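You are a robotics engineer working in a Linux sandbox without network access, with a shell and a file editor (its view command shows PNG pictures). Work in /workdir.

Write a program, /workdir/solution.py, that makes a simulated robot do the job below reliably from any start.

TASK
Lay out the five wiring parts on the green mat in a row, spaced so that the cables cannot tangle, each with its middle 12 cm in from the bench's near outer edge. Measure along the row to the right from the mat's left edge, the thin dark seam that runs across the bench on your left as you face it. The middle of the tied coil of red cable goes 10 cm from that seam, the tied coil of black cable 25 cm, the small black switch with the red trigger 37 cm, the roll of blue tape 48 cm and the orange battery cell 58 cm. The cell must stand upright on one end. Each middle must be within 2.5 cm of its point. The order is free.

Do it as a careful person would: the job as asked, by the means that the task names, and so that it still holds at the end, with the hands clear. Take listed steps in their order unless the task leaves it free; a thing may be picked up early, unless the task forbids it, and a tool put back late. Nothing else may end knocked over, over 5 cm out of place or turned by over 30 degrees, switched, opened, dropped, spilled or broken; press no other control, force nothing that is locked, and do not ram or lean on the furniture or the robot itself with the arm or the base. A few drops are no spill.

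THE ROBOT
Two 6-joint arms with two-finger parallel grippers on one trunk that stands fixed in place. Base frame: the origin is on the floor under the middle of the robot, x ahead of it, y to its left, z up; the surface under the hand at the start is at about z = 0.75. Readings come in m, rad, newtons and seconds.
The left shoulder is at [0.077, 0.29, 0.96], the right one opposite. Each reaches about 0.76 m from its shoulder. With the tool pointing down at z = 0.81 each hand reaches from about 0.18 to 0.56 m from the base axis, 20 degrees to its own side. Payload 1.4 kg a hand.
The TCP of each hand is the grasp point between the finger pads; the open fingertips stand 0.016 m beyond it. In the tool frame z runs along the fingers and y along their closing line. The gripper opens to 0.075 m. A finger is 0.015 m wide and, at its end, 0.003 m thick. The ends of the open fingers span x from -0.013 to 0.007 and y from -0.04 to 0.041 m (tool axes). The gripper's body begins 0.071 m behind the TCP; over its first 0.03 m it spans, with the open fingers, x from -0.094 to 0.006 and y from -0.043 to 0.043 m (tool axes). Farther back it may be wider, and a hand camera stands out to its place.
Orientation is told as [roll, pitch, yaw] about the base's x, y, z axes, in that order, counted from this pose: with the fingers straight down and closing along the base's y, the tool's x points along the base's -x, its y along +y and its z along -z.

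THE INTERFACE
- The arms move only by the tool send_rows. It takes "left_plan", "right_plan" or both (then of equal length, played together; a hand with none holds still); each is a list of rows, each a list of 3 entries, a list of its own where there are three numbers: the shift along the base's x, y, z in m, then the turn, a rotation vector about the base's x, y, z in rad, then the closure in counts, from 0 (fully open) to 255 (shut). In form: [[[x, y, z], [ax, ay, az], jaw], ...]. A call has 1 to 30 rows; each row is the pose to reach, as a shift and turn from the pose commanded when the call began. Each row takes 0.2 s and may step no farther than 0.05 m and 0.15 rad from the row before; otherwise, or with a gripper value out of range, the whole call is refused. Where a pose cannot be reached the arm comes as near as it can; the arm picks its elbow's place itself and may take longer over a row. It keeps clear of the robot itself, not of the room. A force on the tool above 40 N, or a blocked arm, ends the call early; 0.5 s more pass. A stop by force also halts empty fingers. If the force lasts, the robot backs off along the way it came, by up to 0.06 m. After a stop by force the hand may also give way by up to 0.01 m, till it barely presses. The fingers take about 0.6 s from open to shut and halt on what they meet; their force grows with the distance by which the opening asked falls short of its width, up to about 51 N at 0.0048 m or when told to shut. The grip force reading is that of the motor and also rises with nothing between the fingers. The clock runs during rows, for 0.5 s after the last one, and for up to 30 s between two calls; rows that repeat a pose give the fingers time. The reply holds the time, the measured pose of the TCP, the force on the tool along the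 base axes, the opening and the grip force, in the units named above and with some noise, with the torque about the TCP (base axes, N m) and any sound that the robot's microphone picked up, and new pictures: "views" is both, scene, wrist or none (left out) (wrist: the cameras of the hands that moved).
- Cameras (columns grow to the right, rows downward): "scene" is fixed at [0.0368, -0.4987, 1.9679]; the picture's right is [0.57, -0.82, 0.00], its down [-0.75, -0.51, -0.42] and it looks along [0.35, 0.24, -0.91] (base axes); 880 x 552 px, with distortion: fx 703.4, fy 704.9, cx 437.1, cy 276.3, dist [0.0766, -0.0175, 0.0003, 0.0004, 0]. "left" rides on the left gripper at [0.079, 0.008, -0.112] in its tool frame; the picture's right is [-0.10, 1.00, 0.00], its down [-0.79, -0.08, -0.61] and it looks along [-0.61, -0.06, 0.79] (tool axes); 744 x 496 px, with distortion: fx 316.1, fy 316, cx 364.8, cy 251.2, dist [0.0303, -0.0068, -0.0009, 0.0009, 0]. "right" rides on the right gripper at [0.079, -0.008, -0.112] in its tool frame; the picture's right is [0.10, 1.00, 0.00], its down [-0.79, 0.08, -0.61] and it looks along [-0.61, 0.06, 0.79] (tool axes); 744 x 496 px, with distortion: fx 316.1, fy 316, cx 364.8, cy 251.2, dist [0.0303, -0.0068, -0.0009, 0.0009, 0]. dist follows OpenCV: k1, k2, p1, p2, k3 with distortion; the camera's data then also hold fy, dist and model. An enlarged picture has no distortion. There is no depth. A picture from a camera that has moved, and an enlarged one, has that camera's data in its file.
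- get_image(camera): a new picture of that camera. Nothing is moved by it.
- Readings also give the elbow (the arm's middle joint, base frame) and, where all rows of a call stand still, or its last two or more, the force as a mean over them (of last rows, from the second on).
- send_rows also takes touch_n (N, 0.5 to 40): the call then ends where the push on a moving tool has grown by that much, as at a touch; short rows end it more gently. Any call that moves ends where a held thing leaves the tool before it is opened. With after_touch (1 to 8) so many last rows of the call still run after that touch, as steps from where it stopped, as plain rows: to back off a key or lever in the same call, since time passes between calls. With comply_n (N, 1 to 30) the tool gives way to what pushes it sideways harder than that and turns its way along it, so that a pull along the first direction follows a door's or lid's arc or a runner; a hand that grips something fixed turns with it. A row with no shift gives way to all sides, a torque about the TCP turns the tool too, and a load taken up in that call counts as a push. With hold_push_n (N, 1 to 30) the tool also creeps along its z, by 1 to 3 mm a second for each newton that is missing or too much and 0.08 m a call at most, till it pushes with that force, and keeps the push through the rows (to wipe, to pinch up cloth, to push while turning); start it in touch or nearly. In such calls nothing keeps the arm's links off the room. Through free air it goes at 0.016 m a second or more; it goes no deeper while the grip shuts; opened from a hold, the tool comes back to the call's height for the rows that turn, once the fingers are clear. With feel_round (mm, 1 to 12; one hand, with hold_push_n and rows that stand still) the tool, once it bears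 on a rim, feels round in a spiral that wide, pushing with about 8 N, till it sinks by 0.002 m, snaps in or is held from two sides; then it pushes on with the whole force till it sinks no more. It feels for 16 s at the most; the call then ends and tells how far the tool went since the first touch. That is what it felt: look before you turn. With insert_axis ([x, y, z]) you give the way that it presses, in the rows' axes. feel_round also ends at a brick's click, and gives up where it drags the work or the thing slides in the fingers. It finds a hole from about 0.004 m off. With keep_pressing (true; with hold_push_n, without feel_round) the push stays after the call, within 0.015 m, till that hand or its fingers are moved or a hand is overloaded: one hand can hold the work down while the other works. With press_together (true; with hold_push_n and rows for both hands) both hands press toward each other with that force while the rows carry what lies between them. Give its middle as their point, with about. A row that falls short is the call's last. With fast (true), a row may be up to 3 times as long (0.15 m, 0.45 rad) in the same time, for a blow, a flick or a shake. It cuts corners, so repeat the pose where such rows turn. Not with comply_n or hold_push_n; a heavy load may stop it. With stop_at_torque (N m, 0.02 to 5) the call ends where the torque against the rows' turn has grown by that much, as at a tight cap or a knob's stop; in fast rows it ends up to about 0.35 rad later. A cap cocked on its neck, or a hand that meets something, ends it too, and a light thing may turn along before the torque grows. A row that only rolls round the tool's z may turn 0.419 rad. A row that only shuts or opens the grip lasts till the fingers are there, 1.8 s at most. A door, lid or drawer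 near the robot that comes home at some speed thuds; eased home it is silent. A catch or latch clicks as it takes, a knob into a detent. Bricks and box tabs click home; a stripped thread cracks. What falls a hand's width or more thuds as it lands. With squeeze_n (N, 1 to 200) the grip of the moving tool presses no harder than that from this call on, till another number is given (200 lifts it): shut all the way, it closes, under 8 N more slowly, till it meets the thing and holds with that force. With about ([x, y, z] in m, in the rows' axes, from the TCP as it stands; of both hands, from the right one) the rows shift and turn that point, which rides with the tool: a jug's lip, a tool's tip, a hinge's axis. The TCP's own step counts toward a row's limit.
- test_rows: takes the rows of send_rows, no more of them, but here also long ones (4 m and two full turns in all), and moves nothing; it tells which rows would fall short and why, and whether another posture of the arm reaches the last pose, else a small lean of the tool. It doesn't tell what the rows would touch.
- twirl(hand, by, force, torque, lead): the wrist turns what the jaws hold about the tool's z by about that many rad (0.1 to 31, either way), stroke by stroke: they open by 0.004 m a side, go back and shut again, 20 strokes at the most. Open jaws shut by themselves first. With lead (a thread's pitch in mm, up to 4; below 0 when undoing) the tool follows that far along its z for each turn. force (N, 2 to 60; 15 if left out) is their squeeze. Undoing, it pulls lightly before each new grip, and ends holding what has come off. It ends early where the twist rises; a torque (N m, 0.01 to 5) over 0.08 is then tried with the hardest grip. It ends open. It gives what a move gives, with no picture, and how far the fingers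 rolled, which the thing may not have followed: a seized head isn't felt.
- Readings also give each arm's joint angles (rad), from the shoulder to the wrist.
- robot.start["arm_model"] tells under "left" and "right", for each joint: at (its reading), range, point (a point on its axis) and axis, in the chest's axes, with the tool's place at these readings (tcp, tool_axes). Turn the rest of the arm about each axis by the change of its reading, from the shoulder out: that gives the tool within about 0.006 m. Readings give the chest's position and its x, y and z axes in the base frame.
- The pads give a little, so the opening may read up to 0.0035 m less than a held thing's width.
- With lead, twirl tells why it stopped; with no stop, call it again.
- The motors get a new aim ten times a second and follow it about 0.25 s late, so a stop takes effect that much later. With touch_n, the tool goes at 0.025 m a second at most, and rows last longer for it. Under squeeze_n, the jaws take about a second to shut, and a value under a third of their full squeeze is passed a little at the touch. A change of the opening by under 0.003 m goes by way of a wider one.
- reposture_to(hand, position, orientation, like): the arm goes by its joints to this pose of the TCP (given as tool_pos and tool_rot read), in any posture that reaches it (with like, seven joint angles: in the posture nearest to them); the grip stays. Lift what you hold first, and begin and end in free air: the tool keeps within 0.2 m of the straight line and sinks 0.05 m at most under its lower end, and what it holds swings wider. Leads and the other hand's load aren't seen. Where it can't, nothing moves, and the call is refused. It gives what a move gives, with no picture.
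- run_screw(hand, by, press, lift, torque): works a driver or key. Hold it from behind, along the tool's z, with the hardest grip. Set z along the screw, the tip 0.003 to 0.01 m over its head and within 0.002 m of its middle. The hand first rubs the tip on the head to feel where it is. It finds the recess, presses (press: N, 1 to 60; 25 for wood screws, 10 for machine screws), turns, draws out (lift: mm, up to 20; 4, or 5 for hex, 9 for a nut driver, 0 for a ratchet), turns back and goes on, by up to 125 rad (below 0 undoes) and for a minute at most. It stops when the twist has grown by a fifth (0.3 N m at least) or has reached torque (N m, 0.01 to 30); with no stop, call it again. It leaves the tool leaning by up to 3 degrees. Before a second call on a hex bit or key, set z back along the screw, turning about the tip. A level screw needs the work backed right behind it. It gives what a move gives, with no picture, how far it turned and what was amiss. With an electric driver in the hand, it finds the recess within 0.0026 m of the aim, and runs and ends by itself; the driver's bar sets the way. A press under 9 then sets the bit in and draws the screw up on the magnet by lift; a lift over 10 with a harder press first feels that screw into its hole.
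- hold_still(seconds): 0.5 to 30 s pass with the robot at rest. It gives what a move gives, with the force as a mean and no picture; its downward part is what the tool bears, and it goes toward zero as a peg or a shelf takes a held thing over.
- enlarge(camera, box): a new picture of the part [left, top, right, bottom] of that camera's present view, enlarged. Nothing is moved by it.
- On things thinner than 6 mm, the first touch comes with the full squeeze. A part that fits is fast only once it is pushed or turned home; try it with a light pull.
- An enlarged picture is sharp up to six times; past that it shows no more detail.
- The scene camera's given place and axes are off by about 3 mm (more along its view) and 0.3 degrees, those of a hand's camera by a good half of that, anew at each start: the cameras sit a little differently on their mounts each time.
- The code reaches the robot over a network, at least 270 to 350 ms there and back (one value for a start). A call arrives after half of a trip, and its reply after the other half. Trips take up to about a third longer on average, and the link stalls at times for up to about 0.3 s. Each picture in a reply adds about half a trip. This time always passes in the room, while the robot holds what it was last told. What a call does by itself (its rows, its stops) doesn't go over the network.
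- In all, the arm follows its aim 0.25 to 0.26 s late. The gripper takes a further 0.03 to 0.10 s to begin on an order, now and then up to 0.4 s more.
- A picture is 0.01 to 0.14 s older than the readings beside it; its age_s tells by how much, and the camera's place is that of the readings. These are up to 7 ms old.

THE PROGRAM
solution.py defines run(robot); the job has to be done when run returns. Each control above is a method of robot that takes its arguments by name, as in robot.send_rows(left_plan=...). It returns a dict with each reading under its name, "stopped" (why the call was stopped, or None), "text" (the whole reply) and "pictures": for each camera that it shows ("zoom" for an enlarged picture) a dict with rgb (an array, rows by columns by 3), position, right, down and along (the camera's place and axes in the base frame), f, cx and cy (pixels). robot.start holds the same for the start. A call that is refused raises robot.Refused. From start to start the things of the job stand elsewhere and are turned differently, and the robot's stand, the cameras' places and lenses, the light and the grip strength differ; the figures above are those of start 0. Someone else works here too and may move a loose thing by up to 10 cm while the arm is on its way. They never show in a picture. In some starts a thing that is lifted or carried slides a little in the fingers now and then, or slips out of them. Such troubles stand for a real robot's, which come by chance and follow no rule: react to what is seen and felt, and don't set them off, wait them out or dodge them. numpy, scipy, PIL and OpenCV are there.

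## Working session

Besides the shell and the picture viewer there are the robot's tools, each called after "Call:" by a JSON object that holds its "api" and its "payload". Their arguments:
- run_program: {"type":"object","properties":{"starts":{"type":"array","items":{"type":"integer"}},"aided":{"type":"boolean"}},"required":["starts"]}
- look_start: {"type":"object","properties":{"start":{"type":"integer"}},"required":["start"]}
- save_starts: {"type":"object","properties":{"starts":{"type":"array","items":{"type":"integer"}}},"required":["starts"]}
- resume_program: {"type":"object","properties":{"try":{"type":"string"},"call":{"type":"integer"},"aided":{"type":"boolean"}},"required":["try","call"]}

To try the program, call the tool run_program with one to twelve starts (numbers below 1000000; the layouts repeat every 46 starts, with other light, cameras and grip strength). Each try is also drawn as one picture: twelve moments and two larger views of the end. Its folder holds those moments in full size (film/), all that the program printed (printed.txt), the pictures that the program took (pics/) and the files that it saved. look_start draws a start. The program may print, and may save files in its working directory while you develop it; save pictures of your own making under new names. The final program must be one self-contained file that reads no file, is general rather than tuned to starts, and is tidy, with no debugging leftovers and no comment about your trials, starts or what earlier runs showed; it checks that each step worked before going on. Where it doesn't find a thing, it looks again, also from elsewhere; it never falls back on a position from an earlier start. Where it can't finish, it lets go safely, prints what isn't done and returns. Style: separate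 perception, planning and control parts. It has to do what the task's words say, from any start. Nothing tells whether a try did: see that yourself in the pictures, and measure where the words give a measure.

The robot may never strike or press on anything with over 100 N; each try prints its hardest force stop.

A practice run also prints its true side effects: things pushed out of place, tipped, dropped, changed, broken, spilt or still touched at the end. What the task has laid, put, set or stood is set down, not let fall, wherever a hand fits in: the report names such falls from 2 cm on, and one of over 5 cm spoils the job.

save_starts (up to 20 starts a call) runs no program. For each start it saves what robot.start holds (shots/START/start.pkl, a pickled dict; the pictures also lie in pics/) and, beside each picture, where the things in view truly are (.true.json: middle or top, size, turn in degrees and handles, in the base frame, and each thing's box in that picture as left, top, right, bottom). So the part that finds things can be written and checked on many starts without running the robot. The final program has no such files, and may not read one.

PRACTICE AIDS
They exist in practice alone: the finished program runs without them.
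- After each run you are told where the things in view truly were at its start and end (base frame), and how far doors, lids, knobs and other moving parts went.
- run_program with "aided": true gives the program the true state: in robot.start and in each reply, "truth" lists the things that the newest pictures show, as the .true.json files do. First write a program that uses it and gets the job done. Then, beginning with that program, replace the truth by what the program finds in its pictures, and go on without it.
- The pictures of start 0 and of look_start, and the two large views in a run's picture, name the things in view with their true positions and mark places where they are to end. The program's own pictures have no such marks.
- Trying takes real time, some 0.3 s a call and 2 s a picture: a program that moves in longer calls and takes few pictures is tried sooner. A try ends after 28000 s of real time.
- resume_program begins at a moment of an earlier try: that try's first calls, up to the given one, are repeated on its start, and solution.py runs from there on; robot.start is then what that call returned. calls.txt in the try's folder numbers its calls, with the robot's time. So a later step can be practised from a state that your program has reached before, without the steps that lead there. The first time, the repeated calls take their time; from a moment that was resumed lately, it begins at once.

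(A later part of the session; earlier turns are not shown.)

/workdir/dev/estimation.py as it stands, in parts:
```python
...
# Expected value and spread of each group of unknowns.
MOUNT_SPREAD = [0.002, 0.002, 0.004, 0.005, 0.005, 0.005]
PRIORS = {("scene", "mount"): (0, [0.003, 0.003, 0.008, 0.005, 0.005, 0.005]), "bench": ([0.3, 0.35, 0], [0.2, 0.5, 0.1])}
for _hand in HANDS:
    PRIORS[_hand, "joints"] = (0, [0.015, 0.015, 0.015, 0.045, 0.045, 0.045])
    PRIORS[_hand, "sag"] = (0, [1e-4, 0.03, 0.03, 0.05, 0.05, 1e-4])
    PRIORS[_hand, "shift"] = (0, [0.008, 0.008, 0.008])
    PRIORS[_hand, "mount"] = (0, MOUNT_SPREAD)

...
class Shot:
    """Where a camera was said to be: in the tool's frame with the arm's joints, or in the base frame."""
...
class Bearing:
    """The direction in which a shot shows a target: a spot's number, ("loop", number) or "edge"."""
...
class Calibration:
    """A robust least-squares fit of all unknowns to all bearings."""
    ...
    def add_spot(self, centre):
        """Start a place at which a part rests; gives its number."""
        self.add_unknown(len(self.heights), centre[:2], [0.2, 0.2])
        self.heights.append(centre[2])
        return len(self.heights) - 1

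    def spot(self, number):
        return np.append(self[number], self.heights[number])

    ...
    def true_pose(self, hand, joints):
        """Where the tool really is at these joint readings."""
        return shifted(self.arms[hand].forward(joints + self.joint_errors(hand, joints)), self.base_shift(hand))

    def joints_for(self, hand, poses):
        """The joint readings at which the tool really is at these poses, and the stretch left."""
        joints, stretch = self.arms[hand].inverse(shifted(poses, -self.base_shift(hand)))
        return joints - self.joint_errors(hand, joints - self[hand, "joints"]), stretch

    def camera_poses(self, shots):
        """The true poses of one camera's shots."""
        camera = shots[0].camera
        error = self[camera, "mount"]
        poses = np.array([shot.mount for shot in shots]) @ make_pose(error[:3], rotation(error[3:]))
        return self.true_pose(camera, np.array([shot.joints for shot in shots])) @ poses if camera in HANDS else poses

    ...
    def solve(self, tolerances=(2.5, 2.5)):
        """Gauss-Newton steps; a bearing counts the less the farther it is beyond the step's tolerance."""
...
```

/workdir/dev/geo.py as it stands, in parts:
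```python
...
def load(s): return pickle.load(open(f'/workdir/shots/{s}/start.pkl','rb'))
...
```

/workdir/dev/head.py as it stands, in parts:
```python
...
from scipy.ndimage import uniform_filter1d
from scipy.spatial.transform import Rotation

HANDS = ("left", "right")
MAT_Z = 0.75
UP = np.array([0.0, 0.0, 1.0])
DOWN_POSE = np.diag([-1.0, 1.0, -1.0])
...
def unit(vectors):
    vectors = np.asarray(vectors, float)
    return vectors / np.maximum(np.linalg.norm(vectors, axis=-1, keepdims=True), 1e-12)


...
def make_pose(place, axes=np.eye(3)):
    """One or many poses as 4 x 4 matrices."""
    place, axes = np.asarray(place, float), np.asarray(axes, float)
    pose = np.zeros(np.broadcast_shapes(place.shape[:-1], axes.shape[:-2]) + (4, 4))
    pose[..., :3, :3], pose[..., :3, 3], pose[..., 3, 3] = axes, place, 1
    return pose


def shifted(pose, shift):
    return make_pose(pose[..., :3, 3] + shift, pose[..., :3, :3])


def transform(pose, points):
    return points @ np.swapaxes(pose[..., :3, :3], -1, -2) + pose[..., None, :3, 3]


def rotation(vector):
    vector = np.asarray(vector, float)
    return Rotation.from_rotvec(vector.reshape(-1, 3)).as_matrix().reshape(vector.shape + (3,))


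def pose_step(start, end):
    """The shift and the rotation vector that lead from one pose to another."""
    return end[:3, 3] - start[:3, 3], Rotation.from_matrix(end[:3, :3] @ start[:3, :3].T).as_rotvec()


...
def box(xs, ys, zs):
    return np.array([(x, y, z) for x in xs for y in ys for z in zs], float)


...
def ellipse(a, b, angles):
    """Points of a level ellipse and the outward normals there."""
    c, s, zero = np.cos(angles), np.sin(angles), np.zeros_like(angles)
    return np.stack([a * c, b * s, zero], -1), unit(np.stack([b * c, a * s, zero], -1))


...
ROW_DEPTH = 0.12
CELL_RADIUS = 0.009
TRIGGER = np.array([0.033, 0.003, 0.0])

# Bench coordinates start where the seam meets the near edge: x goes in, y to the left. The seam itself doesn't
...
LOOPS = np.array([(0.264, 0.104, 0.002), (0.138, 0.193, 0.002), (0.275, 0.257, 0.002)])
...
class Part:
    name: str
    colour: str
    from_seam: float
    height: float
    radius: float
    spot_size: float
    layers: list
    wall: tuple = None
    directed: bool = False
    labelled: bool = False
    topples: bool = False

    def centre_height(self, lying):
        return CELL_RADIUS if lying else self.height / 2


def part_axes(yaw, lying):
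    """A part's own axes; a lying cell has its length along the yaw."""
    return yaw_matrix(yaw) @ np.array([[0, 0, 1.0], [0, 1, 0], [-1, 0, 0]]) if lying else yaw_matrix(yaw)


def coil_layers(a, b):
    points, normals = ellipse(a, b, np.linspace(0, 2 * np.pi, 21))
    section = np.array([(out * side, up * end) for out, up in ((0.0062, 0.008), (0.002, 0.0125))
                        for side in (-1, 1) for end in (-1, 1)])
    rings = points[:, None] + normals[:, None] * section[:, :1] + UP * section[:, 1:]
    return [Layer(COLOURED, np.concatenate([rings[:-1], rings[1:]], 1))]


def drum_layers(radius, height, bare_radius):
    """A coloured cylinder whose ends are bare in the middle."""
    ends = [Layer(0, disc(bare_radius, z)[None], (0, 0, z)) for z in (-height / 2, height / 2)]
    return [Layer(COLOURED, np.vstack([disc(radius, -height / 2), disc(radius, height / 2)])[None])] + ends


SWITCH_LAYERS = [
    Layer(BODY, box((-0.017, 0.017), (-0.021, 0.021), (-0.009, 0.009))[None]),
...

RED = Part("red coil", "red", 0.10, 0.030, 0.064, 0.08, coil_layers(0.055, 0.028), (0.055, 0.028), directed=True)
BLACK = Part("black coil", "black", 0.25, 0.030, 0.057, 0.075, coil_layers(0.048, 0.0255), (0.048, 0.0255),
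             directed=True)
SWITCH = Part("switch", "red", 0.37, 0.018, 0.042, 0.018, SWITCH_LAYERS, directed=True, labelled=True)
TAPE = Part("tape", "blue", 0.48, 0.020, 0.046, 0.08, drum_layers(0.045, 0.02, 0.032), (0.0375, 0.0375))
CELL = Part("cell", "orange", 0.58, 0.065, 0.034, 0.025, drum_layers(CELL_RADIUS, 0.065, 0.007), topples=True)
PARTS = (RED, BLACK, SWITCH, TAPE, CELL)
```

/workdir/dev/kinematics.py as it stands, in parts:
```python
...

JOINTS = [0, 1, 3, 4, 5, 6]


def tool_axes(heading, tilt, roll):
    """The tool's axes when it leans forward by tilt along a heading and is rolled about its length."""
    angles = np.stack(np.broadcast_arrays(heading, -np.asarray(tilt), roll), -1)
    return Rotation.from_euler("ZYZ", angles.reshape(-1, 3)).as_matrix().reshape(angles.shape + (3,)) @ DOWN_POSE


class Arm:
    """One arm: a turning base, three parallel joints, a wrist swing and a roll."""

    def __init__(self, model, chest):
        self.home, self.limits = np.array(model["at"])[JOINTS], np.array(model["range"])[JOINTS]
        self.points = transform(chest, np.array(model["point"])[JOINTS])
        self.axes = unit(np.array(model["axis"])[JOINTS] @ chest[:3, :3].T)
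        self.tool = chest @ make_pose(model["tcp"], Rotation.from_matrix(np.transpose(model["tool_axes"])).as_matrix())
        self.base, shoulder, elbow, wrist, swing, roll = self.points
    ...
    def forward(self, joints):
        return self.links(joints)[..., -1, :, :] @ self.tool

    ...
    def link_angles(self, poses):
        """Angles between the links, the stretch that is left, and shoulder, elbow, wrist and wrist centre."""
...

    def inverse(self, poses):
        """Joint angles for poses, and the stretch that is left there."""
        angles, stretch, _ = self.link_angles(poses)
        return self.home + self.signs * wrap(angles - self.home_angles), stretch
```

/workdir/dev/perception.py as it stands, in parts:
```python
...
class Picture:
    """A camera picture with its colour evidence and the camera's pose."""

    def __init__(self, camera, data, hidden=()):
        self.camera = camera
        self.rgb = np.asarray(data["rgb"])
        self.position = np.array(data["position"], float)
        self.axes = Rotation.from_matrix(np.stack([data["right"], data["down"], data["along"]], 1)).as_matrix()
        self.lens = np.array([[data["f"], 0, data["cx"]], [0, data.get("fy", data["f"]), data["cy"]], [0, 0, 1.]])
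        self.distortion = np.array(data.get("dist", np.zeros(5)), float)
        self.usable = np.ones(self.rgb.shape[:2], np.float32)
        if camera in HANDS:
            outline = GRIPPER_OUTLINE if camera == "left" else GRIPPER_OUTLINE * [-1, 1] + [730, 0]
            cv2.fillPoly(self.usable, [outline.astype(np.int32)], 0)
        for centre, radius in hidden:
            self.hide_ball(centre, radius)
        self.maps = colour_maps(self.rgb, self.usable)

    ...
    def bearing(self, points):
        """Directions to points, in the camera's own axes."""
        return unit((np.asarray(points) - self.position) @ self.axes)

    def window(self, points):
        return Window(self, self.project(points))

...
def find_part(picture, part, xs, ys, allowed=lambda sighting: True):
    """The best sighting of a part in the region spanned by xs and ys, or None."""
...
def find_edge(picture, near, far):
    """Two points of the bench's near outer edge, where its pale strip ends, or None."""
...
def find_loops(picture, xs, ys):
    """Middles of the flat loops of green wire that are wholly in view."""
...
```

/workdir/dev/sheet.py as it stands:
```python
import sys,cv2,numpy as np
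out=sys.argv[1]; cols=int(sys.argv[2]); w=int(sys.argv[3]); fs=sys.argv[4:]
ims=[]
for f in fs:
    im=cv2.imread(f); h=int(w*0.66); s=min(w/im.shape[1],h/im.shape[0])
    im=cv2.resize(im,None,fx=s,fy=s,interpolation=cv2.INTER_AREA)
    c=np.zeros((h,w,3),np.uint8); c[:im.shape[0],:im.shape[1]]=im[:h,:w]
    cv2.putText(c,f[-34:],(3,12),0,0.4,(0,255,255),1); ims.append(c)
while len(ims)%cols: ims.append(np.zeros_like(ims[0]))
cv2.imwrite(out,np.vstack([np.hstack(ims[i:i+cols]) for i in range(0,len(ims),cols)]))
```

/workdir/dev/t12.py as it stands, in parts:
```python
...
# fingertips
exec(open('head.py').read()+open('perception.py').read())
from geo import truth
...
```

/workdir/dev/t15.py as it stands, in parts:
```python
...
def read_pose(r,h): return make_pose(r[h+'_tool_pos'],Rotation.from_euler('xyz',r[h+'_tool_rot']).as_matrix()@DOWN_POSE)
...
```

View /workdir/dev/b2.png

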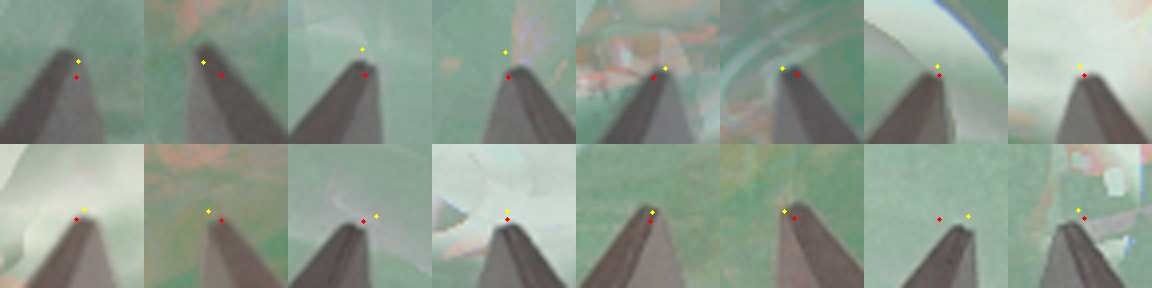

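```bash
cd /workdir/dev; python - <<'E'
s=open('perception.py').read()
s=s.replace('''    def __init__(self, camera, data, hidden=()):
        self.camera = camera
        self.rgb = np.asarray(data["rgb"])
        self.position = np.array(data["position"], float)
        self.axes = Rotation.from_matrix(np.stack([data["right"], data["down"], data["along"]], 1)).as_matrix()
''','''    def __init__(self, camera, data, pose, hidden=()):
        self.rgb = np.asarray(data["rgb"])
        self.position, self.axes = pose[:3, 3], pose[:3, :3]
''')
s=s.replace('''    def window(self, points):''','''    def shows(self, points):
        """The share of the points that lie in the usable part of the picture."""
        return float(self.window(np.asarray(points)[None]).usable.mean())

    def window(self, points):''')
open('perception.py','w').write(s+"\n\n")
s=open('estimation.py').read()
s=s.replace('''(0, [1e-4, 0.03, 0.03, 0.05, 0.05, 1e-4])''','''([0, 0.022, 0, 0.02, 0, 0], [1e-4, 0.01, 0.015, 0.03, 0.02, 1e-4])''')
s=s.replace('''MOUNT_SPREAD = [0.002, 0.002, 0.004, 0.005, 0.005, 0.005]
''','').replace("(0, MOUNT_SPREAD)","([0, 0, -0.002, -0.003, 0, 0], [0.0015, 0.0015, 0.003, 0.004, 0.003, 0.003])")
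open('estimation.py','w').write(s)

s=open('head.py').read()
s=s.replace('''    layers: list
''','''    layers: list
    beads: np.ndarray
''')
s=s.replace('''SWITCH_LAYERS = [''','''def ring_beads(a, b, heights):
    points = ellipse(a, b, np.linspace(0, 2 * np.pi, 36, endpoint=False))[0]
    return np.vstack([points + UP * height for height in heights])


SWITCH_BEADS = np.vstack([box((-0.011, 0, 0.011), (-0.015, -0.005, 0.005, 0.015), (0.002,)),
                          TRIGGER + box((-0.008, 0.002), (-0.01, 0, 0.01), (0,))])
CELL_BEADS = box((-0.002, 0.002), (-0.002, 0.002), np.linspace(-0.025, 0.025, 7))
SWITCH_LAYERS = [''')
i=s.index('RED = Part(')
s=s[:i]+'''RED = Part("red coil", "red", 0.10, 0.030, 0.064, 0.08, coil_layers(0.055, 0.028),
           ring_beads(0.055, 0.028, (-0.007, 0.007)), (0.055, 0.028), directed=True)
BLACK = Part("black coil", "black", 0.25, 0.030, 0.057, 0.075, coil_layers(0.048, 0.0255),
             ring_beads(0.048, 0.0255, (-0.007, 0.007)), (0.048, 0.0255), directed=True)
SWITCH = Part("switch", "red", 0.37, 0.018, 0.042, 0.018, SWITCH_LAYERS, SWITCH_BEADS, directed=True, labelled=True)
TAPE = Part("tape", "blue", 0.48, 0.020, 0.046, 0.08, drum_layers(0.045, 0.02, 0.032),
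            ring_beads(0.0375, 0.0375, (0.002,)), (0.0375, 0.0375))
CELL = Part("cell", "orange", 0.58, 0.065, 0.034, 0.025, drum_layers(CELL_RADIUS, 0.065, 0.007), CELL_BEADS,
            topples=True)
PARTS = (RED, BLACK, SWITCH, TAPE, CELL)


'''
s=s.replace("CELL_RADIUS = 0.009\n","CELL_RADIUS = 0.009\nBEAD_RADIUS = 0.0075\n")
open('head.py','w').write(s)

s=open('kinematics.py').read()
s=s.replace('''class Arm:''','''def read_pose(reading, hand):
    axes = Rotation.from_euler("xyz", reading[f"{hand}_tool_rot"]).as_matrix() @ DOWN_POSE
    return make_pose(reading[f"{hand}_tool_pos"], axes)


def read_joints(reading, hand):
    return np.array(reading[f"{hand}_joint angles"])[JOINTS]


def finger_points(opening):
    """Points on the two fingers, which widen and thicken from their tips, in the tool's frame."""
    points = []
    for back in (0, 0.006, 0.012, 0.018, 0.025, 0.033, 0.043, 0.055, 0.07):
        thickness = np.interp(back, (0, 0.025, 0.071), (0.003, 0.008, 0.03))
        across = np.linspace(-0.008 - 0.75 * back, 0.006, 3 + int(back / 0.02))
        faces = np.array([0, thickness]) + opening / 2
        points.append(box(across, np.append(faces, -faces), (FINGERTIP - back,)))
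    return np.vstack(points)


class Arm:''')
s=s.replace('''JOINTS = [0, 1, 3, 4, 5, 6]
''','''JOINTS = [0, 1, 3, 4, 5, 6]
FULL_OPENING = 0.075
FINGERTIP = 0.016
# The gripper's body, the camera and its stalk as balls in the tool's frame.
HAND_BALLS = np.vstack([box((-0.066, -0.022), (-0.045, 0, 0.045), (-0.1,)), box((-0.044,), (-0.02, 0.02), (-0.14,)),
                        box((0.079,), (-0.012, 0.012), (-0.116,)), box((0.02, 0.048), (0,), (-0.125,))])
HAND_RADII = np.array([0.03] * 6 + [0.04] * 2 + [0.022] * 4)
LINK_RADIUS = 0.045
''')
s=s.replace('''    def inverse(self, poses):''','''    def balls(self, poses):
        """Centres and radii of balls that cover the arm and its hand, without the fingers."""
        corners = self.link_angles(poses)[2]
        shares = np.linspace(0, 1, 6)[:, None]
        links = [corners[..., [n], :] * (1 - shares) + corners[..., [n + 1], :] * shares for n in (0, 1)]
        centres = np.concatenate(links + [corners[..., 3:, :], transform(poses, HAND_BALLS)], -2)
        return centres, np.append(np.full(13, LINK_RADIUS), HAND_RADII)

    def inverse(self, poses):''')
open('kinematics.py','w').write(s)
E
cat > world.py <<'E'
@dataclass
class Rest:
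    """How a part is believed to rest: at which spot, turned how, and whether a picture has shown it there."""
    spot: int
    yaw: float
    lying: bool
    seen: bool = True


def largest_cluster(points, radius):
    """Which of the points lie around the one that has the most neighbours."""
    points = np.asarray(points)
    near = np.linalg.norm(points[:, None] - points, axis=-1) < radius
    return near[near.sum(1).argmax()]


class World:
    """What the pictures so far tell about the robot, the bench and the parts."""

    def __init__(self, start):
        chest = make_pose(start["chest position"], np.transpose(start["chest axes"]))
        self.arms = {hand: Arm(start["arm_model"][hand], chest) for hand in HANDS}
        self.calibration = Calibration(self.arms)
        self.rests = {}
        self.bench_found = False

    def pose_of(self, part):
        rest = self.rests[part]
        return make_pose(self.calibration.spot(rest.spot), part_axes(rest.yaw, rest.lying))

    def layout(self):
        return {part: self.pose_of(part) for part in self.rests}

    def point_of(self, part):
        """Where the part's middle belongs."""
        return transform(self.calibration.bench, np.array([[ROW_DEPTH, -part.from_seam, part.height / 2]]))[0]

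    def miss(self, part):
        """How far the part is from its point; endless if it is lost or lies on its side."""
        if part not in self.rests or self.rests[part].lying:
            return np.inf
        return float(np.linalg.norm((self.pose_of(part)[:3, 3] - self.point_of(part))[:2]))

    def expect(self, part, pose):
        """Note where the part should now be, till a picture shows it."""
        centre = np.append(pose[:2, 3], MAT_Z + part.height / 2)
        self.rests[part] = Rest(self.calibration.add_spot(centre), np.arctan2(-pose[0, 1], pose[1, 1]), False, False)

    def develop(self, reading, camera):
        """The shot and the picture of one camera in a reading, placed by the present calibration."""
        data = reading["pictures"][camera]
        axes = Rotation.from_matrix(np.stack([data["right"], data["down"], data["along"]], 1)).as_matrix()
        shot = Shot(camera, make_pose(data["position"], axes))
        if camera in HANDS:
            shot = Shot(camera, np.linalg.inv(read_pose(reading, camera)) @ shot.mount, read_joints(reading, camera))
        hidden = [ball for hand in HANDS if hand != camera
                  for ball in zip(*self.arms[hand].balls(self.calibration.true_pose(hand, read_joints(reading, hand))))]
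        return shot, Picture(camera, data, self.calibration.camera_poses([shot])[0], hidden)

    def record(self, number, picture, target, place, blur):
        """Add a bearing; blur is how well the target's place is defined."""
        spread = np.hypot(0.002, blur / np.linalg.norm(place - picture.position))
        self.calibration.bearings.append(Bearing(number, target, picture.bearing(place), spread))

    def search(self, picture, part, slack):
        """Look for a part on the whole mat; slack allows for the camera's error."""
        edge = self.calibration["bench"][0]
        xs, ys = np.arange(edge - 0.04 - slack, edge + 0.58 + slack, 0.003), np.arange(-0.68, 0.58, 0.003)
        return find_part(picture, part, xs, ys, lambda found: -slack < found.centre[0] - edge < 0.55 + slack)

    def survey(self, views):
        """Start afresh from (reading, camera) pairs: a rough pass, then a fine one with the cameras corrected."""
        self.calibration = Calibration(self.arms)
        for slack, tolerances in ((0.08, (100, 30, 10, 5, 2.5)), (0.02, (10, 5, 2.5))):
            shots, pictures = zip(*[self.develop(*view) for view in views])
            self.calibration.shots, self.calibration.bearings, self.rests = list(shots), [], {}
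            for part in PARTS:
                self.survey_part(pictures, part, slack)
            edges = self.survey_edge(pictures, slack)
            self.calibration.solve(tolerances)
        self.bench_found = edges >= 2 and self.survey_loops([self.develop(*view)[1] for view in views])
        self.calibration.solve((5, 2.5, 2.5))

    def survey_part(self, pictures, part, slack):
        sightings = [(number, self.search(picture, part, slack)) for number, picture in enumerate(pictures)]
        sightings = [(number, found) for number, found in sightings if found]
        if not sightings:
            return
        agreeing = largest_cluster([found.centre[:2] for _, found in sightings], slack + 0.01)
        sightings = [sighting for sighting, agrees in zip(sightings, agreeing) if agrees]
        if len(sightings) < 2:
            return
        best = max((found for _, found in sightings), key=lambda found: found.quality * found.visible)
        self.rests[part] = Rest(self.calibration.add_spot(best.centre), best.yaw, best.lying)
        for number, found in sightings:
            if found.lying == best.lying:
                self.record(number, pictures[number], self.rests[part].spot, found.centre, 0.001)

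    def survey_edge(self, pictures, slack):
        """Record the near edge; gives the number of pictures that agree on it."""
        edge = self.calibration["bench"][0]
        lines = [(number, find_edge(picture, edge - slack, edge + slack)) for number, picture in enumerate(pictures)]
        lines = [(number, line) for number, line in lines if line is not None]
        if not lines:
            return 0
        agreeing = largest_cluster([line.mean(0)[:1] for _, line in lines], slack + 0.01)
        for (number, line), agrees in zip(lines, agreeing):
            for point in line if agrees else ():
                self.record(number, pictures[number], "edge", point, 0.0015)
        return int(agreeing.sum())

    def survey_loops(self, pictures):
        """Record the wire loops, if at least two of them agree on where the seam is."""
        bench = self.calibration.bench
        xs, ys = np.arange(bench[0, 3], bench[0, 3] + 0.42, 0.0015), np.arange(0.1, 0.95, 0.0015)
        votes = []
        for number, picture in enumerate(pictures):
            for place in find_loops(picture, xs, ys):
                for loop, corner in enumerate(transform(np.linalg.inv(bench), place[None]) - LOOPS):
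                    if abs(corner[0]) < 0.02:
                        votes.append((corner[1], number, loop, place))
        groups = [[vote for vote in votes if abs(vote[0] - other[0]) < 0.02] for other in votes]
        best = max(groups, key=lambda group: (len({vote[2] for vote in group}), len(group)), default=[])
        if len({vote[2] for vote in best}) < 2 or len(best) < 3:
            return False
        self.calibration["bench"][:2] += bench[:2, 1] * np.median([vote[0] for vote in best])
        for _, number, loop, place in best:
            self.record(number, pictures[number], ("loop", loop), place, 0.003)
        return True

    def update(self, reading, camera):
        """Take in one more picture; gives the parts that it shows."""
        shot, picture = self.develop(reading, camera)
        self.calibration.shots.append(shot)
        shown = set()
        for part in PARTS:
            found = self.recognise(picture, part)
            if found is None:
                continue
            rest = self.rests.get(part)
            limit = 0.005 + 0.012 * np.linalg.norm(found.centre - picture.position)
            if rest is None or not rest.seen or rest.lying != found.lying or \
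                    np.linalg.norm(np.cross(unit(found.centre - picture.position),
                                            self.pose_of(part)[:3, 3] - found.centre)) > limit:
                rest = self.rests[part] = Rest(self.calibration.add_spot(found.centre), found.yaw, found.lying)
            if np.linalg.norm(found.centre - picture.position) < 0.3:
                rest.yaw = found.yaw
            self.record(len(self.calibration.shots) - 1, picture, rest.spot, found.centre, 0.001)
            shown.add(part)
        self.calibration.solve()
        return shown

    def recognise(self, picture, part):
        """The part in a picture: where it is believed to be or, if that place is in view and empty, elsewhere."""
        if part not in self.rests:
            return self.search(picture, part, 0.01)
        pose = self.pose_of(part)
        in_view = picture.shows(transform(pose, part.beads))
        if in_view < 0.6:
            return None
        xs, ys = (np.arange(middle - 0.12, middle + 0.12, 0.003) for middle in pose[:2, 3])
        found = find_part(picture, part, xs, ys, lambda near: np.linalg.norm(near.centre[:2] - pose[:2, 3]) < 0.04)
        return found or (self.search(picture, part, 0.01) if in_view > 0.9 else None)


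E
cat > planning.py <<'E'
# ----------------------------------------------------------------------------
# Planning
# ----------------------------------------------------------------------------

# Boxes to keep out of, in bench coordinates: the shelf with what stands on it, and the tools at the back.
FURNITURE = np.array([[(0.37, -2, 0.335), (2, 2, 1)], [(0.54, -2, -1), (2, 2, 0.15)]])
# Circuit boards may be stacked anywhere in this box, except right beside a part.
BOARD_ZONE = np.array([(0.35, -0.23, -1), (2, 2, 0.056)])
PAD = np.array([-0.002, 0.0, 0.007])
CAMERA_PLACE = np.array([0.079, 0.0, -0.112])
CLEAR_VIEW = np.array([-np.sin(0.28), 0.0, np.cos(0.28)])


def box_distance(points, corners):
    outside = np.maximum(corners[0] - points, points - corners[1])
    return np.linalg.norm(np.maximum(outside, 0), axis=-1) + np.minimum(outside.max(-1), 0)


def line_of(start, end, count):
    """Poses along the straight way from one pose to another, both included."""
    shift, turn = pose_step(start, end)
    shares = np.linspace(0, 1, count)[:, None]
    return make_pose(start[:3, 3] + shares * shift, rotation(shares * turn) @ start[:3, :3])


class Room:
    """Tells what a hand can reach and how much room it has among the furniture and a layout of parts."""

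    def __init__(self, world, layout):
        self.world, self.layout, self.calibration = world, layout, world.calibration
        self.to_bench = np.linalg.inv(self.calibration.bench)
        self.trees = {part: cKDTree(transform(pose, part.beads)) for part, pose in layout.items()}

    def reach(self, hand, poses):
        """How far inside its limits the arm is at these poses: 1 is ample, below 0 is out of reach."""
        joints, stretch = self.calibration.joints_for(hand, poses)
        limits = self.world.arms[hand].limits
        to_limit = np.minimum(joints - limits[:, 0], limits[:, 1] - joints).min(-1)
        outward = np.linalg.norm(poses[..., :2, 3] - self.world.arms[hand].base[:2], axis=-1)
        return np.minimum.reduce([(to_limit - 0.06) / 0.25, (stretch - 0.005) / 0.03, (outward - 0.17) / 0.05,
                                  np.ones_like(stretch)])

    def furniture_gap(self, points):
        local = transform(self.to_bench, points.reshape(-1, 3))
        gap = box_distance(local, BOARD_ZONE)
        for part, pose in self.layout.items():
            beside = self.trees[part].query(points.reshape(-1, 3) * [1, 1, 0] + UP * pose[2, 3])[0]
            gap = np.maximum(gap, np.minimum(0.045 - beside, 0.03))
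        return np.minimum.reduce([gap] + [box_distance(local, corners) for corners in FURNITURE]).reshape(points.shape[:-1])

    def gap(self, points, radii, without=None):
        """The least room, over the last axis, between balls and the furniture or the parts."""
        gaps = [self.furniture_gap(points)]
        for part, tree in self.trees.items():
            if part is not without:
                gaps.append(tree.query(points, distance_upper_bound=0.12)[0] - BEAD_RADIUS - 0.008 * part.topples)
        return (np.minimum.reduce(gaps) - radii).min(-1)

    def hand_gap(self, hand, poses, opening, touching=None):
        """The room around the arm and its fingers; the fingers may touch one part, and come near the mat."""
        centres, radii = self.world.arms[hand].balls(poses)
        above_mat = (centres[..., 2] - radii).min(-1) - MAT_Z
        return np.minimum.reduce([above_mat, self.gap(centres, radii),
                                  self.gap(transform(poses, finger_points(opening)), 0, touching)])

    def travel(self, hand, start, end, opening=FULL_OPENING):
        """A way for the empty hand: up, across by the joints, and down, at the lowest height with ample room."""
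        best = (-np.inf, None)
        for height in MAT_Z + np.array([0.07, 0.1, 0.13, 0.17, 0.22]):
            first, last = (shifted(pose, UP * max(height - pose[2, 3], 0)) for pose in (start, end))
            joints = self.calibration.joints_for(hand, np.array([first, last]))[0]
            across = self.calibration.true_pose(hand, np.linspace(*joints, 16))
            across[:, 2, 3] = np.maximum(across[:, 2, 3], np.linspace(first[2, 3], last[2, 3], 16))
            across[0], across[-1] = first, last
            room = self.hand_gap(hand, across, opening).min() + 0.03 * min(self.reach(hand, across).min(), 0)
            if room > best[0] + 0.003:
                best = (room, np.concatenate([across, end[None]]))
            if room > 0.035:
                break
        return best[1]

    def look_pose(self, hand, target, tilt=0.2, roll=0.0, swing=0.0, distance=0.3):
        """A pose with the target in the clear part of the hand's camera, as like the wished one as there is room for."""
        offsets = box(np.arange(-0.6, 0.61, 0.15), (-0.8, -0.4, 0, 0.4, 0.8), (-0.3, 0, 0.3))
        offsets = np.vstack([np.c_[offsets, np.full(len(offsets), farther)] for farther in (0, -0.05, 0.06, 0.12)])
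        outward = target - self.world.arms[hand].base
        axes = tool_axes(np.arctan2(outward[1], outward[0]) + swing + offsets[:, 2], tilt + offsets[:, 0],
                         roll + offsets[:, 1])
        in_tool = CAMERA_PLACE + (distance + offsets[:, 3:]) * CLEAR_VIEW
        poses = make_pose(target - np.einsum("nab,nb->na", axes, in_tool), axes)
        costs = np.abs(offsets) @ [1, 0.6, 1, 4]
        usable = (self.reach(hand, poses) > 0.3) & (poses[:, 2, 3] > MAT_Z + 0.3 * distance)
        for index in np.flatnonzero(usable)[np.argsort(costs[usable])]:
            if self.hand_gap(hand, poses[index], FULL_OPENING) > 0.035:
                return poses[index]
        return None


E
cat > control.py <<'E'
# ----------------------------------------------------------------------------
# Control
# ----------------------------------------------------------------------------


class Driver:
    """Moves the hands to true poses, through the calibration."""

    def __init__(self, robot, world):
        self.robot, self.world, self.reading = robot, world, robot.start
        self.openings = dict.fromkeys(HANDS, FULL_OPENING)

    def pose(self, hand):
        return self.world.calibration.true_pose(hand, read_joints(self.reading, hand))

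    def width(self, hand):
        return self.reading[f"{hand}_grip_width"]

    def send(self, hand, steps, **options):
        """Play (shift, turn) steps; gives why they were stopped, or None."""
        jaw = int(round(255 * (1 - self.openings[hand] / FULL_OPENING)))
        rows = [[shift.tolist(), turn.tolist(), jaw] for shift, turn in steps]
        self.reading = self.robot.send_rows(**{f"{hand}_plan": rows}, views="none", **options)
        return self.reading["stopped"]

    def follow(self, hand, way, pace=0.04, **options):
        """Go through true poses at pace metres a row, easing in and out; gives why it was stopped, or None."""
        arm = self.world.arms[hand]
        here = arm.forward(read_joints(self.reading, hand))
        way = np.concatenate([here[None], arm.forward(self.world.calibration.joints_for(hand, np.asarray(way))[0])])
        legs = [pose_step(a, b) for a, b in zip(way, way[1:])]
        times = np.cumsum([0] + [max(np.linalg.norm(shift) / pace, np.linalg.norm(turn) / min(0.13, 5 * pace), 1e-6)
                                 for shift, turn in legs])
        speeds = np.ones(int(np.ceil(times[-1])) + (times[-1] > 1))
        speeds[[0, -1]] = 0.5
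        poses = []
        for time in np.cumsum(speeds) / speeds.sum() * times[-1]:
            leg = min(np.searchsorted(times, time), len(legs)) - 1
            share = (time - times[leg]) / (times[leg + 1] - times[leg])
            poses.append(make_pose(way[leg, :3, 3] + share * legs[leg][0],
                                   rotation(share * legs[leg][1]) @ way[leg, :3, :3]))
        for first in range(0, len(poses), 30):
            stopped = self.send(hand, [pose_step(here, pose) for pose in poses[first:first + 30]], **options)
            if stopped:
                return stopped
            here = poses[min(first + 30, len(poses)) - 1]
        return None

    def settle(self, hand, pose, within=0.002, tries=3, **options):
        """Correct what the soft joints leave between the hand and a pose."""
        for _ in range(tries):
            shift, turn = pose_step(self.pose(hand), pose)
            if np.linalg.norm(shift) < within and np.linalg.norm(turn) < 12 * within:
                break
            stopped = self.follow(hand, [pose], 0.015, **options)
            if stopped:
                return stopped
        return None

    def grip(self, hand, opening, **options):
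        self.openings[hand] = opening
        return self.send(hand, [(np.zeros(3), np.zeros(3))] * 2, **options)

    def snap(self, camera):
        """A (reading, camera) pair with a new picture."""
        return {**self.reading, **self.robot.get_image(camera=camera)}, camera


E
sed -i 's/^from scipy.spatial.transform/from scipy.spatial import cKDTree\nfrom scipy.spatial.transform/' head.py
cat > dbg.py <<'E'
import pickle as _pk
_LOG=[]; _T={}
def note(*a):
    with np.printoptions(precision=3,suppress=True,linewidth=200), open('note.txt','a') as f: print(*a,file=f)
def _things(s):
    for t in s.get('truth') or []:
        n={'trigger switch':SWITCH,'lithium cell':CELL,'masking tape':TAPE}.get(t['name'])
        if t['name']=='tied cable hank': n=RED if t['size'][0]>0.12 else BLACK
        if n: _T[n]=(np.array(t['centre']),t['yaw'],t.get('tilt'))
        if 'mat' in t['name']: _T['bench']=np.array([t['top'][0]-.25,t['top'][1]+.581])
    return _T
_send=Driver.send
def _dsend(self,hand,steps,**o):
    p0=read_pose(self.reading,hand); r=_send(self,hand,steps,**o); p1=read_pose(self.reading,hand); d,w=pose_step(p0,p1); R=self.reading
    note('   send',hand[0],len(steps),'d',(steps[-1][0]*1000).round(),'err',((d-steps[-1][0])*1000).round(1),'deg',np.degrees(Rotation.from_matrix(rotation(w)@rotation(steps[-1][1]).T).magnitude()).round(1),'at',self.pose(hand)[:3,3],'F',R[hand+'_contact_force'],'w',R[hand+'_grip_width'],R[hand+'_grasp_force'],o or '',r or '','t',R['t'])
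    return r
Driver.send=_dsend
_snap=Driver.snap
def _dsnap(self,camera):
    v=_snap(self,camera); _LOG.append(v); _things(v[0]); return v
Driver.snap=_dsnap
def report(world):
    note('EST bench',world.calibration['bench'],_T.get('bench'),world.bench_found)
    for p in PARTS:
        if p in world.rests: note('   ',p.name,world.pose_of(p)[:3,3],round(np.degrees(world.rests[p].yaw)),world.rests[p].lying,'| true',*_T.get(p,()))
def save_log(): _pk.dump(_LOG,open('log.pkl','wb'))
E
cat > e3.py <<'E'
SURVEY = {"left": [((0.5, 0.55), 0.15, 0.0, 0.0, 0.38), ((0.5, 0.52), 0.3, -0.7, 0.0, 0.33), ((0.45, 0.15), 0.1, 1.3, 0.0, 0.33),
                   ((0.62, 0.03), 0.65, 0.0, 0.0, 0.36), ((0.4, 0.0), 0.1, 0.0, 0.0, 0.36), ((0.45, 0.1), 0.2, -1.3, 0.3, 0.33)],
          "right": [((0.42, -0.28), 0.1, 0.0, 0.0, 0.36), ((0.45, -0.15), 0.1, -1.3, 0.0, 0.33),
                    ((0.62, -0.08), 0.65, 0.0, 0.0, 0.36), ((0.4, 0.0), 0.1, 0.0, 0.0, 0.36), ((0.45, -0.15), 0.2, 1.3, -0.3, 0.33)]}
def park_pose(hand):
    side = 1 if hand == "left" else -1
    return make_pose([0.2, side * 0.5, 1.0], tool_axes(side * 0.8, 0.0, 0.0))
def survey(robot):
    world=World(robot.start); dr=Driver(robot,world); views=[(robot.start,c) for c in HANDS]; _LOG.extend(views); _things(robot.start)
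    world.calibration['bench'][0]=0.24
    def go(hand,pose): dr.follow(hand,Room(world,world.layout()).travel(hand,dr.pose(hand),pose))
    go('right',park_pose('right'))
    for hand in HANDS:
        for xy,*wish in SURVEY[hand]:
            pose=Room(world,{}).look_pose(hand,np.append(xy,MAT_Z),*wish)
            if pose is None: note('no look pose',xy); continue
            go(hand,pose); views.append(dr.snap(hand))
        go(hand,park_pose(hand))
    views.append(dr.snap('scene'))
    world.survey(views); report(world)
    return world,dr,go
E
cat > e3r.py <<'E'
def run(robot):
    survey(robot); save_log()
E
cat head.py kinematics.py perception.py estimation.py world.py planning.py control.py dbg.py e3.py e3r.py > ../solution.py
cat > fake.py <<'E'
import sys,pickle,numpy as np,os
sys.path.insert(0,'/workdir'); os.chdir('/tmp')
import solution as S
class R:
    class Refused(Exception): pass
    def __init__(s,n):
        s.start=pickle.load(open(f'/workdir/shots/{n}/start.pkl','rb')); s.r=dict(s.start); s.w=S.World(s.start)
    def send_rows(s,left_plan=None,right_plan=None,**k):
        h='left' if left_plan else 'right'; rows=left_plan or right_plan; P=S.read_pose(s.r,h); prev=P
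        assert len(rows)<=30
        for d,w,j in rows:
            Q=S.make_pose(P[:3,3]+d,S.rotation(w)@P[:3,:3]); a,b=S.pose_step(prev,Q); assert np.linalg.norm(a)<=.05 and np.linalg.norm(b)<=.15,(a,b); prev=Q
        q,st=s.w.arms[h].inverse(Q); s.r=dict(s.r); s.r[h+'_tool_pos']=Q[:3,3]; s.r[h+'_tool_rot']=S.Rotation.from_matrix(Q[:3,:3]@S.DOWN_POSE).as_euler('xyz'); s.r[h+'_joint angles']=np.insert(q,2,0)
        return s.r
    def get_image(s,camera): return s.r
if __name__=='__main__':
    open('note.txt','w'); S.run(R(0)); print(open('note.txt').read())
E
python fake.py 2>&1 | cut -c1-130 | tail -30
```

```text
   send r 11 d [ -97. -347.   28.] err [0. 0. 0.] deg 0.0 at [ 0.2 -0.5  1. ] F [-0.2, 0.0, 1.3] w 0.0749 0.0   t 0.0
   send l 12 d [108. 368. -26.] err [0. 0. 0.] deg 0.0 at [0.413 0.501 0.984] F [-0.9, -0.6, 0.4] w 0.0749 0.1   t 0.0
   send l 7 d [ 21.  -5. -41.] err [0. 0. 0.] deg 0.0 at [0.434 0.496 0.943] F [-0.9, -0.6, 0.4] w 0.0749 0.1   t 0.0
   send l 11 d [ -11. -348.   10.] err [0. 0. 0.] deg 0.0 at [0.424 0.148 0.954] F [-0.9, -0.6, 0.4] w 0.0749 0.1   t 0.0
   send l 13 d [ 55. -49. -29.] err [0. 0. 0.] deg 0.0 at [0.478 0.099 0.924] F [-0.9, -0.6, 0.4] w 0.0749 0.1   t 0.0
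   send l 5 d [-136.  -47.   47.] err [0. 0. 0.] deg 0.0 at [0.342 0.051 0.972] F [-0.9, -0.6, 0.4] w 0.0749 0.1   t 0.0
   send l 7 d [ 67.  68. -21.] err [0. 0. 0.] deg 0.0 at [0.409 0.119 0.95 ] F [-0.9, -0.6, 0.4] w 0.0749 0.1   t 0.0
   send l 19 d [-209.  381.   49.] err [0. 0. 0.] deg 0.0 at [0.2 0.5 1. ] F [-0.9, -0.6, 0.4] w 0.0749 0.1   t 0.0
   send r 9 d [176. 217. -19.] err [0. 0. 0.] deg 0.0 at [ 0.376 -0.282  0.981] F [-0.2, 0.0, 1.3] w 0.0749 0.0   t 0.0
   send r 9 d [ 47. 135. -26.] err [0. 0. 0.] deg 0.0 at [ 0.424 -0.148  0.954] F [-0.2, 0.0, 1.3] w 0.0749 0.0   t 0.0
   send r 12 d [ 50.  10. -30.] err [0. 0. 0.] deg 0.0 at [ 0.473 -0.138  0.924] F [-0.2, 0.0, 1.3] w 0.0749 0.0   t 0.0
   send r 6 d [-132.   86.   47.] err [0. 0. 0.] deg 0.0 at [ 0.342 -0.051  0.972] F [-0.2, 0.0, 1.3] w 0.0749 0.0   t 0.0
   send r 7 d [  65. -113.  -21.] err [0. 0. 0.] deg 0.0 at [ 0.407 -0.165  0.95 ] F [-0.2, 0.0, 1.3] w 0.0749 0.0   t 0.0
   send r 18 d [-207. -336.   49.] err [0. 0. 0.] deg 0.0 at [ 0.2 -0.5  1. ] F [-0.2, 0.0, 1.3] w 0.0749 0.0   t 0.0
EST bench [ 0.247  0.352 -0.007] None False
    red coil [0.404 0.168 0.765] 89 False | true
    black coil [ 0.571 -0.006  0.765] 88 False | true
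    switch [ 0.38  -0.352  0.759] 296 False | true
    tape [ 0.455 -0.136  0.76 ] 0 False | true
    cell [0.764 0.025 0.782] 0 False | true
```

```bash
cd /workdir/dev; python - <<'E'
s=open('world.py').read()
s=s.replace('''        edge = self.calibration["bench"][0]
        xs, ys = np.arange(edge - 0.04 - slack, edge + 0.58 + slack, 0.003), np.arange(-0.68, 0.58, 0.003)
        return find_part(picture, part, xs, ys, lambda found: -slack < found.centre[0] - edge < 0.55 + slack)
''','''        edge, depth = self.calibration["bench"][0], 0.54 if part.wall else 0.42
        xs, ys = np.arange(edge - 0.04 - slack, edge + depth + 0.04 + slack, 0.003), np.arange(-0.68, 0.58, 0.003)
        return find_part(picture, part, xs, ys, lambda found: -slack < found.centre[0] - edge < depth + slack)
''')
s=s.replace('''            for part in PARTS:
                self.survey_part(pictures, part, slack)
            edges = self.survey_edge(pictures, slack)
''','''            edges = self.survey_edge(pictures, slack)
            for part in PARTS:
                self.survey_part(pictures, part, slack)
''')
s=s.replace('''                self.record(number, pictures[number], "edge", point, 0.0015)
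''','''                self.record(number, pictures[number], "edge", point, 0.0015)
        self.calibration["bench"][0] = np.median([line[:, 0] for _, line in lines])
''').replace('''        edge = self.calibration["bench"][0]
        lines = [(number, find_edge(picture, edge - slack, edge + slack))''','''        edge = self.calibration["bench"][0]
        lines = [(number, find_edge(picture, edge - slack, edge + slack))''')
open('world.py','w').write(s)
E
cat > build.sh <<'E'
cd /workdir/dev; cat head.py kinematics.py perception.py estimation.py world.py planning.py control.py "$@" > ../solution.py
E
sh build.sh dbg.py e3.py e3r.py; python fake.py | tail -3
```

```text
    tape [ 0.455 -0.137  0.76 ] 0 False | true
    cell [0.279 0.03  0.782] 0 False | true
```

Call:
{"api": "run_program", "payload": {"starts": [7,16], "aided": true}}

```text
start 7: the program ran to its end; ended at 48 s after 26 calls; force stops 0; side effects: none; picture: runs/007_start7/film.png
truly, at the start (base frame, m): trigger switch middle [0.368, -0.141, 0.759], turned 13.0 degrees; yellow line second back mat top [0.55, -0.266, 0.75], turned 90.0 degrees; lithium cell middle [0.364, -0.081, 0.782], turned -91.0 degrees; tied cable hank middle [0.511, 0.279, 0.765], turned 90.0 degrees; tied cable hank middle [0.746, 0.045, 0.765], turned 90.0 degrees; masking tape middle [0.587, -0.007, 0.76], turned 29.0 degrees; switch trigger middle [0.399, -0.13, 0.759], slid to -0.0 (shut 0.0, open 0.007)
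truly, at the end (base frame, m): trigger switch middle [0.368, -0.141, 0.759], turned 13.0 degrees; yellow line second back mat top [0.55, -0.266, 0.75], turned 90.0 degrees; lithium cell middle [0.364, -0.081, 0.782], turned -91.0 degrees; tied cable hank middle [0.511, 0.279, 0.765], turned 90.0 degrees; tied cable hank middle [0.746, 0.045, 0.765], turned 90.0 degrees; masking tape middle [0.587, -0.007, 0.76], turned 29.0 degrees; green harness wire middle [0.435, 0.505, 0.752]; green harness wire middle [0.561, 0.415, 0.752]; green harness wire middle [0.575, 0.569, 0.752]
truly, parts that move: switch trigger slides from 0 (shut) to 7 (open) mm: -0 at the start, -0 to -0 on the way, -0 at the end

start 16: the program ran to its end; ended at 48 s after 26 calls; force stops 0; side effects: none; picture: runs/007_start16/film.png
truly, at the start (base frame, m): trigger switch middle [0.528, -0.042, 0.759], turned 172.0 degrees; yellow line second back mat top [0.6, -0.216, 0.75], turned 90.0 degrees; lithium cell middle [0.585, 0.098, 0.782], turned 95.0 degrees; tied cable hank middle [0.589, 0.348, 0.765], turned 90.0 degrees; tied cable hank middle [0.758, 0.126, 0.765], turned 90.0 degrees; masking tape middle [0.702, -0.115, 0.76], turned -125.0 degrees; switch trigger middle [0.495, -0.04, 0.759], slid to -0.0 (shut 0.0, open 0.007)
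truly, at the end (base frame, m): trigger switch middle [0.528, -0.042, 0.759], turned 172.0 degrees; yellow line second back mat top [0.6, -0.216, 0.75], turned 90.0 degrees; lithium cell middle [0.585, 0.098, 0.782], turned 95.0 degrees; tied cable hank middle [0.589, 0.348, 0.765], turned 90.0 degrees; tied cable hank middle [0.758, 0.126, 0.765], turned 90.0 degrees; masking tape middle [0.702, -0.115, 0.76], turned -125.0 degrees; green harness wire middle [0.485, 0.555, 0.752]
truly, parts that move: switch trigger slides from 0 (shut) to 7 (open) mm: -0 at the start, -0 to -0 on the way, -0 at the end
```

```bash
cd /workdir; cut -c1-170 runs/007_start7/note.txt; tail -6 runs/007_start16/note.txt; ls runs/007_start7/pics; cd dev; python sheet.py b3.png 4 380 $(ls ../runs/007_start16/pics/*.png | tail -12)
```

```text
   send r 13 d [-116. -391.   28.] err [ 2.8 -2.2 -1.1] deg 0.4 at [ 0.203 -0.502  0.999] F [4.0, -2.5, 1.8] w 0.075 0.1   t 3.3
   send l 12 d [104. 380. -18.] err [-2.6 -1.3  2. ] deg 0.3 at [0.41  0.5   0.986] F [-2.2, -1.6, -0.2] w 0.075 0.1   t 6.6
   send l 7 d [ 24.  -4. -42.] err [2.7 1.8 3.1] deg 1.0 at [0.438 0.498 0.947] F [3.4, 2.1, 2.2] w 0.075 0.1   t 9.5
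   send l 11 d [ -14. -350.    7.] err [ 3.   0.2 -5.5] deg 0.9 at [0.427 0.148 0.948] F [5.9, -1.3, 0.7] w 0.075 0.0   t 13.1
   send l 13 d [ 51. -49. -23.] err [-2.1 -0.6 -2.9] deg 1.0 at [0.476 0.098 0.922] F [3.1, -1.2, 0.7] w 0.075 0.0   t 17.0
   send l 5 d [-134.  -46.   49.] err [ 0.5  2.4 -4.1] deg 0.5 at [0.342 0.054 0.967] F [-1.2, 3.3, -3.1] w 0.075 0.1   t 19.4
   send l 7 d [ 67.  65. -16.] err [-4.  -4.1 10.1] deg 1.0 at [0.404 0.115 0.96 ] F [-2.9, 0.1, -0.9] w 0.075 0.0   t 22.2
   send l 19 d [-204.  385.   39.] err [ 4.3  3.1 -3.8] deg 1.0 at [0.204 0.502 0.996] F [2.8, 2.6, 1.1] w 0.075 0.0   t 27.4
   send r 9 d [175. 219. -18.] err [-5.   0.8  1.7] deg 0.5 at [ 0.371 -0.281  0.983] F [-6.2, -0.4, -2.4] w 0.075 0.0   t 30.1
   send r 9 d [ 53. 134. -28.] err [ 1.2 -1.6  0.8] deg 0.2 at [ 0.425 -0.149  0.954] F [-0.8, -1.3, 0.0] w 0.075 0.0   t 33.2
   send r 12 d [ 48.  12. -30.] err [ 2.5  1.2 -5.1] deg 0.8 at [ 0.476 -0.136  0.919] F [1.7, -0.6, 0.6] w 0.075 0.1   t 37.2
   send r 6 d [-134.   85.   52.] err [-1.3 -1.2  2.1] deg 0.8 at [ 0.34  -0.053  0.973] F [-5.8, -5.6, -3.3] w 0.075 0.0   t 39.9
   send r 7 d [  67. -111.  -23.] err [0.2 5.6 3.9] deg 0.6 at [ 0.407 -0.158  0.954] F [-0.2, 0.5, 1.0] w 0.075 0.2   t 42.7
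   send r 18 d [-207. -342.   45.] err [ 2.1 -3.4 -3.8] deg 1.1 at [ 0.202 -0.504  0.996] F [3.4, -3.7, 1.0] w 0.075 0.0   t 47.7
EST bench [0.301 0.314 0.002] [0.3   0.315] True
    red coil [0.512 0.279 0.765] 91 False | true [0.511 0.279 0.765] 90.0 0
    black coil [0.743 0.046 0.765] 93 False | true [0.746 0.045 0.765] 90.0 0
    switch [ 0.371 -0.143  0.759] 15 False | true [ 0.368 -0.141  0.759] 13.0 0
    tape [ 0.589 -0.006  0.76 ] 0 False | true [ 0.587 -0.007  0.76 ] 29.0 0
    cell [ 0.366 -0.081  0.782] 0 False | true [ 0.364 -0.081  0.782] -91.0 0
EST bench [0.35  0.367 0.001] [0.35  0.365] True
    red coil [0.589 0.353 0.765] 90 False | true [0.589 0.348 0.765] 90.0 0
    black coil [0.758 0.128 0.765] 89 False | true [0.758 0.126 0.765] 90.0 0
    switch [ 0.531 -0.039  0.759] 174 False | true [ 0.528 -0.042  0.759] 172.0 0
    tape [ 0.703 -0.113  0.76 ] 0 False | true [ 0.702 -0.115  0.76 ] -125.0 0
    cell [0.587 0.101 0.782] 0 False | true [0.585 0.098 0.782] 95.0 0
000_left.json
000_left.png
000_right.json
000_right.png
000_scene.json
000_scene.png
004_left.json
004_left.png
006_left.json
006_left.png
009_left.json
009_left.png
011_left.json
011_left.png
014_left.json
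014_left.png
016_left.json
016_left.png
020_right.json
020_right.png
023_right.json
023_right.png
025_right.json
025_right.png
028_right.json
028_right.png
030_right.json
030_right.png
033_scene.json
033_scene.png
```

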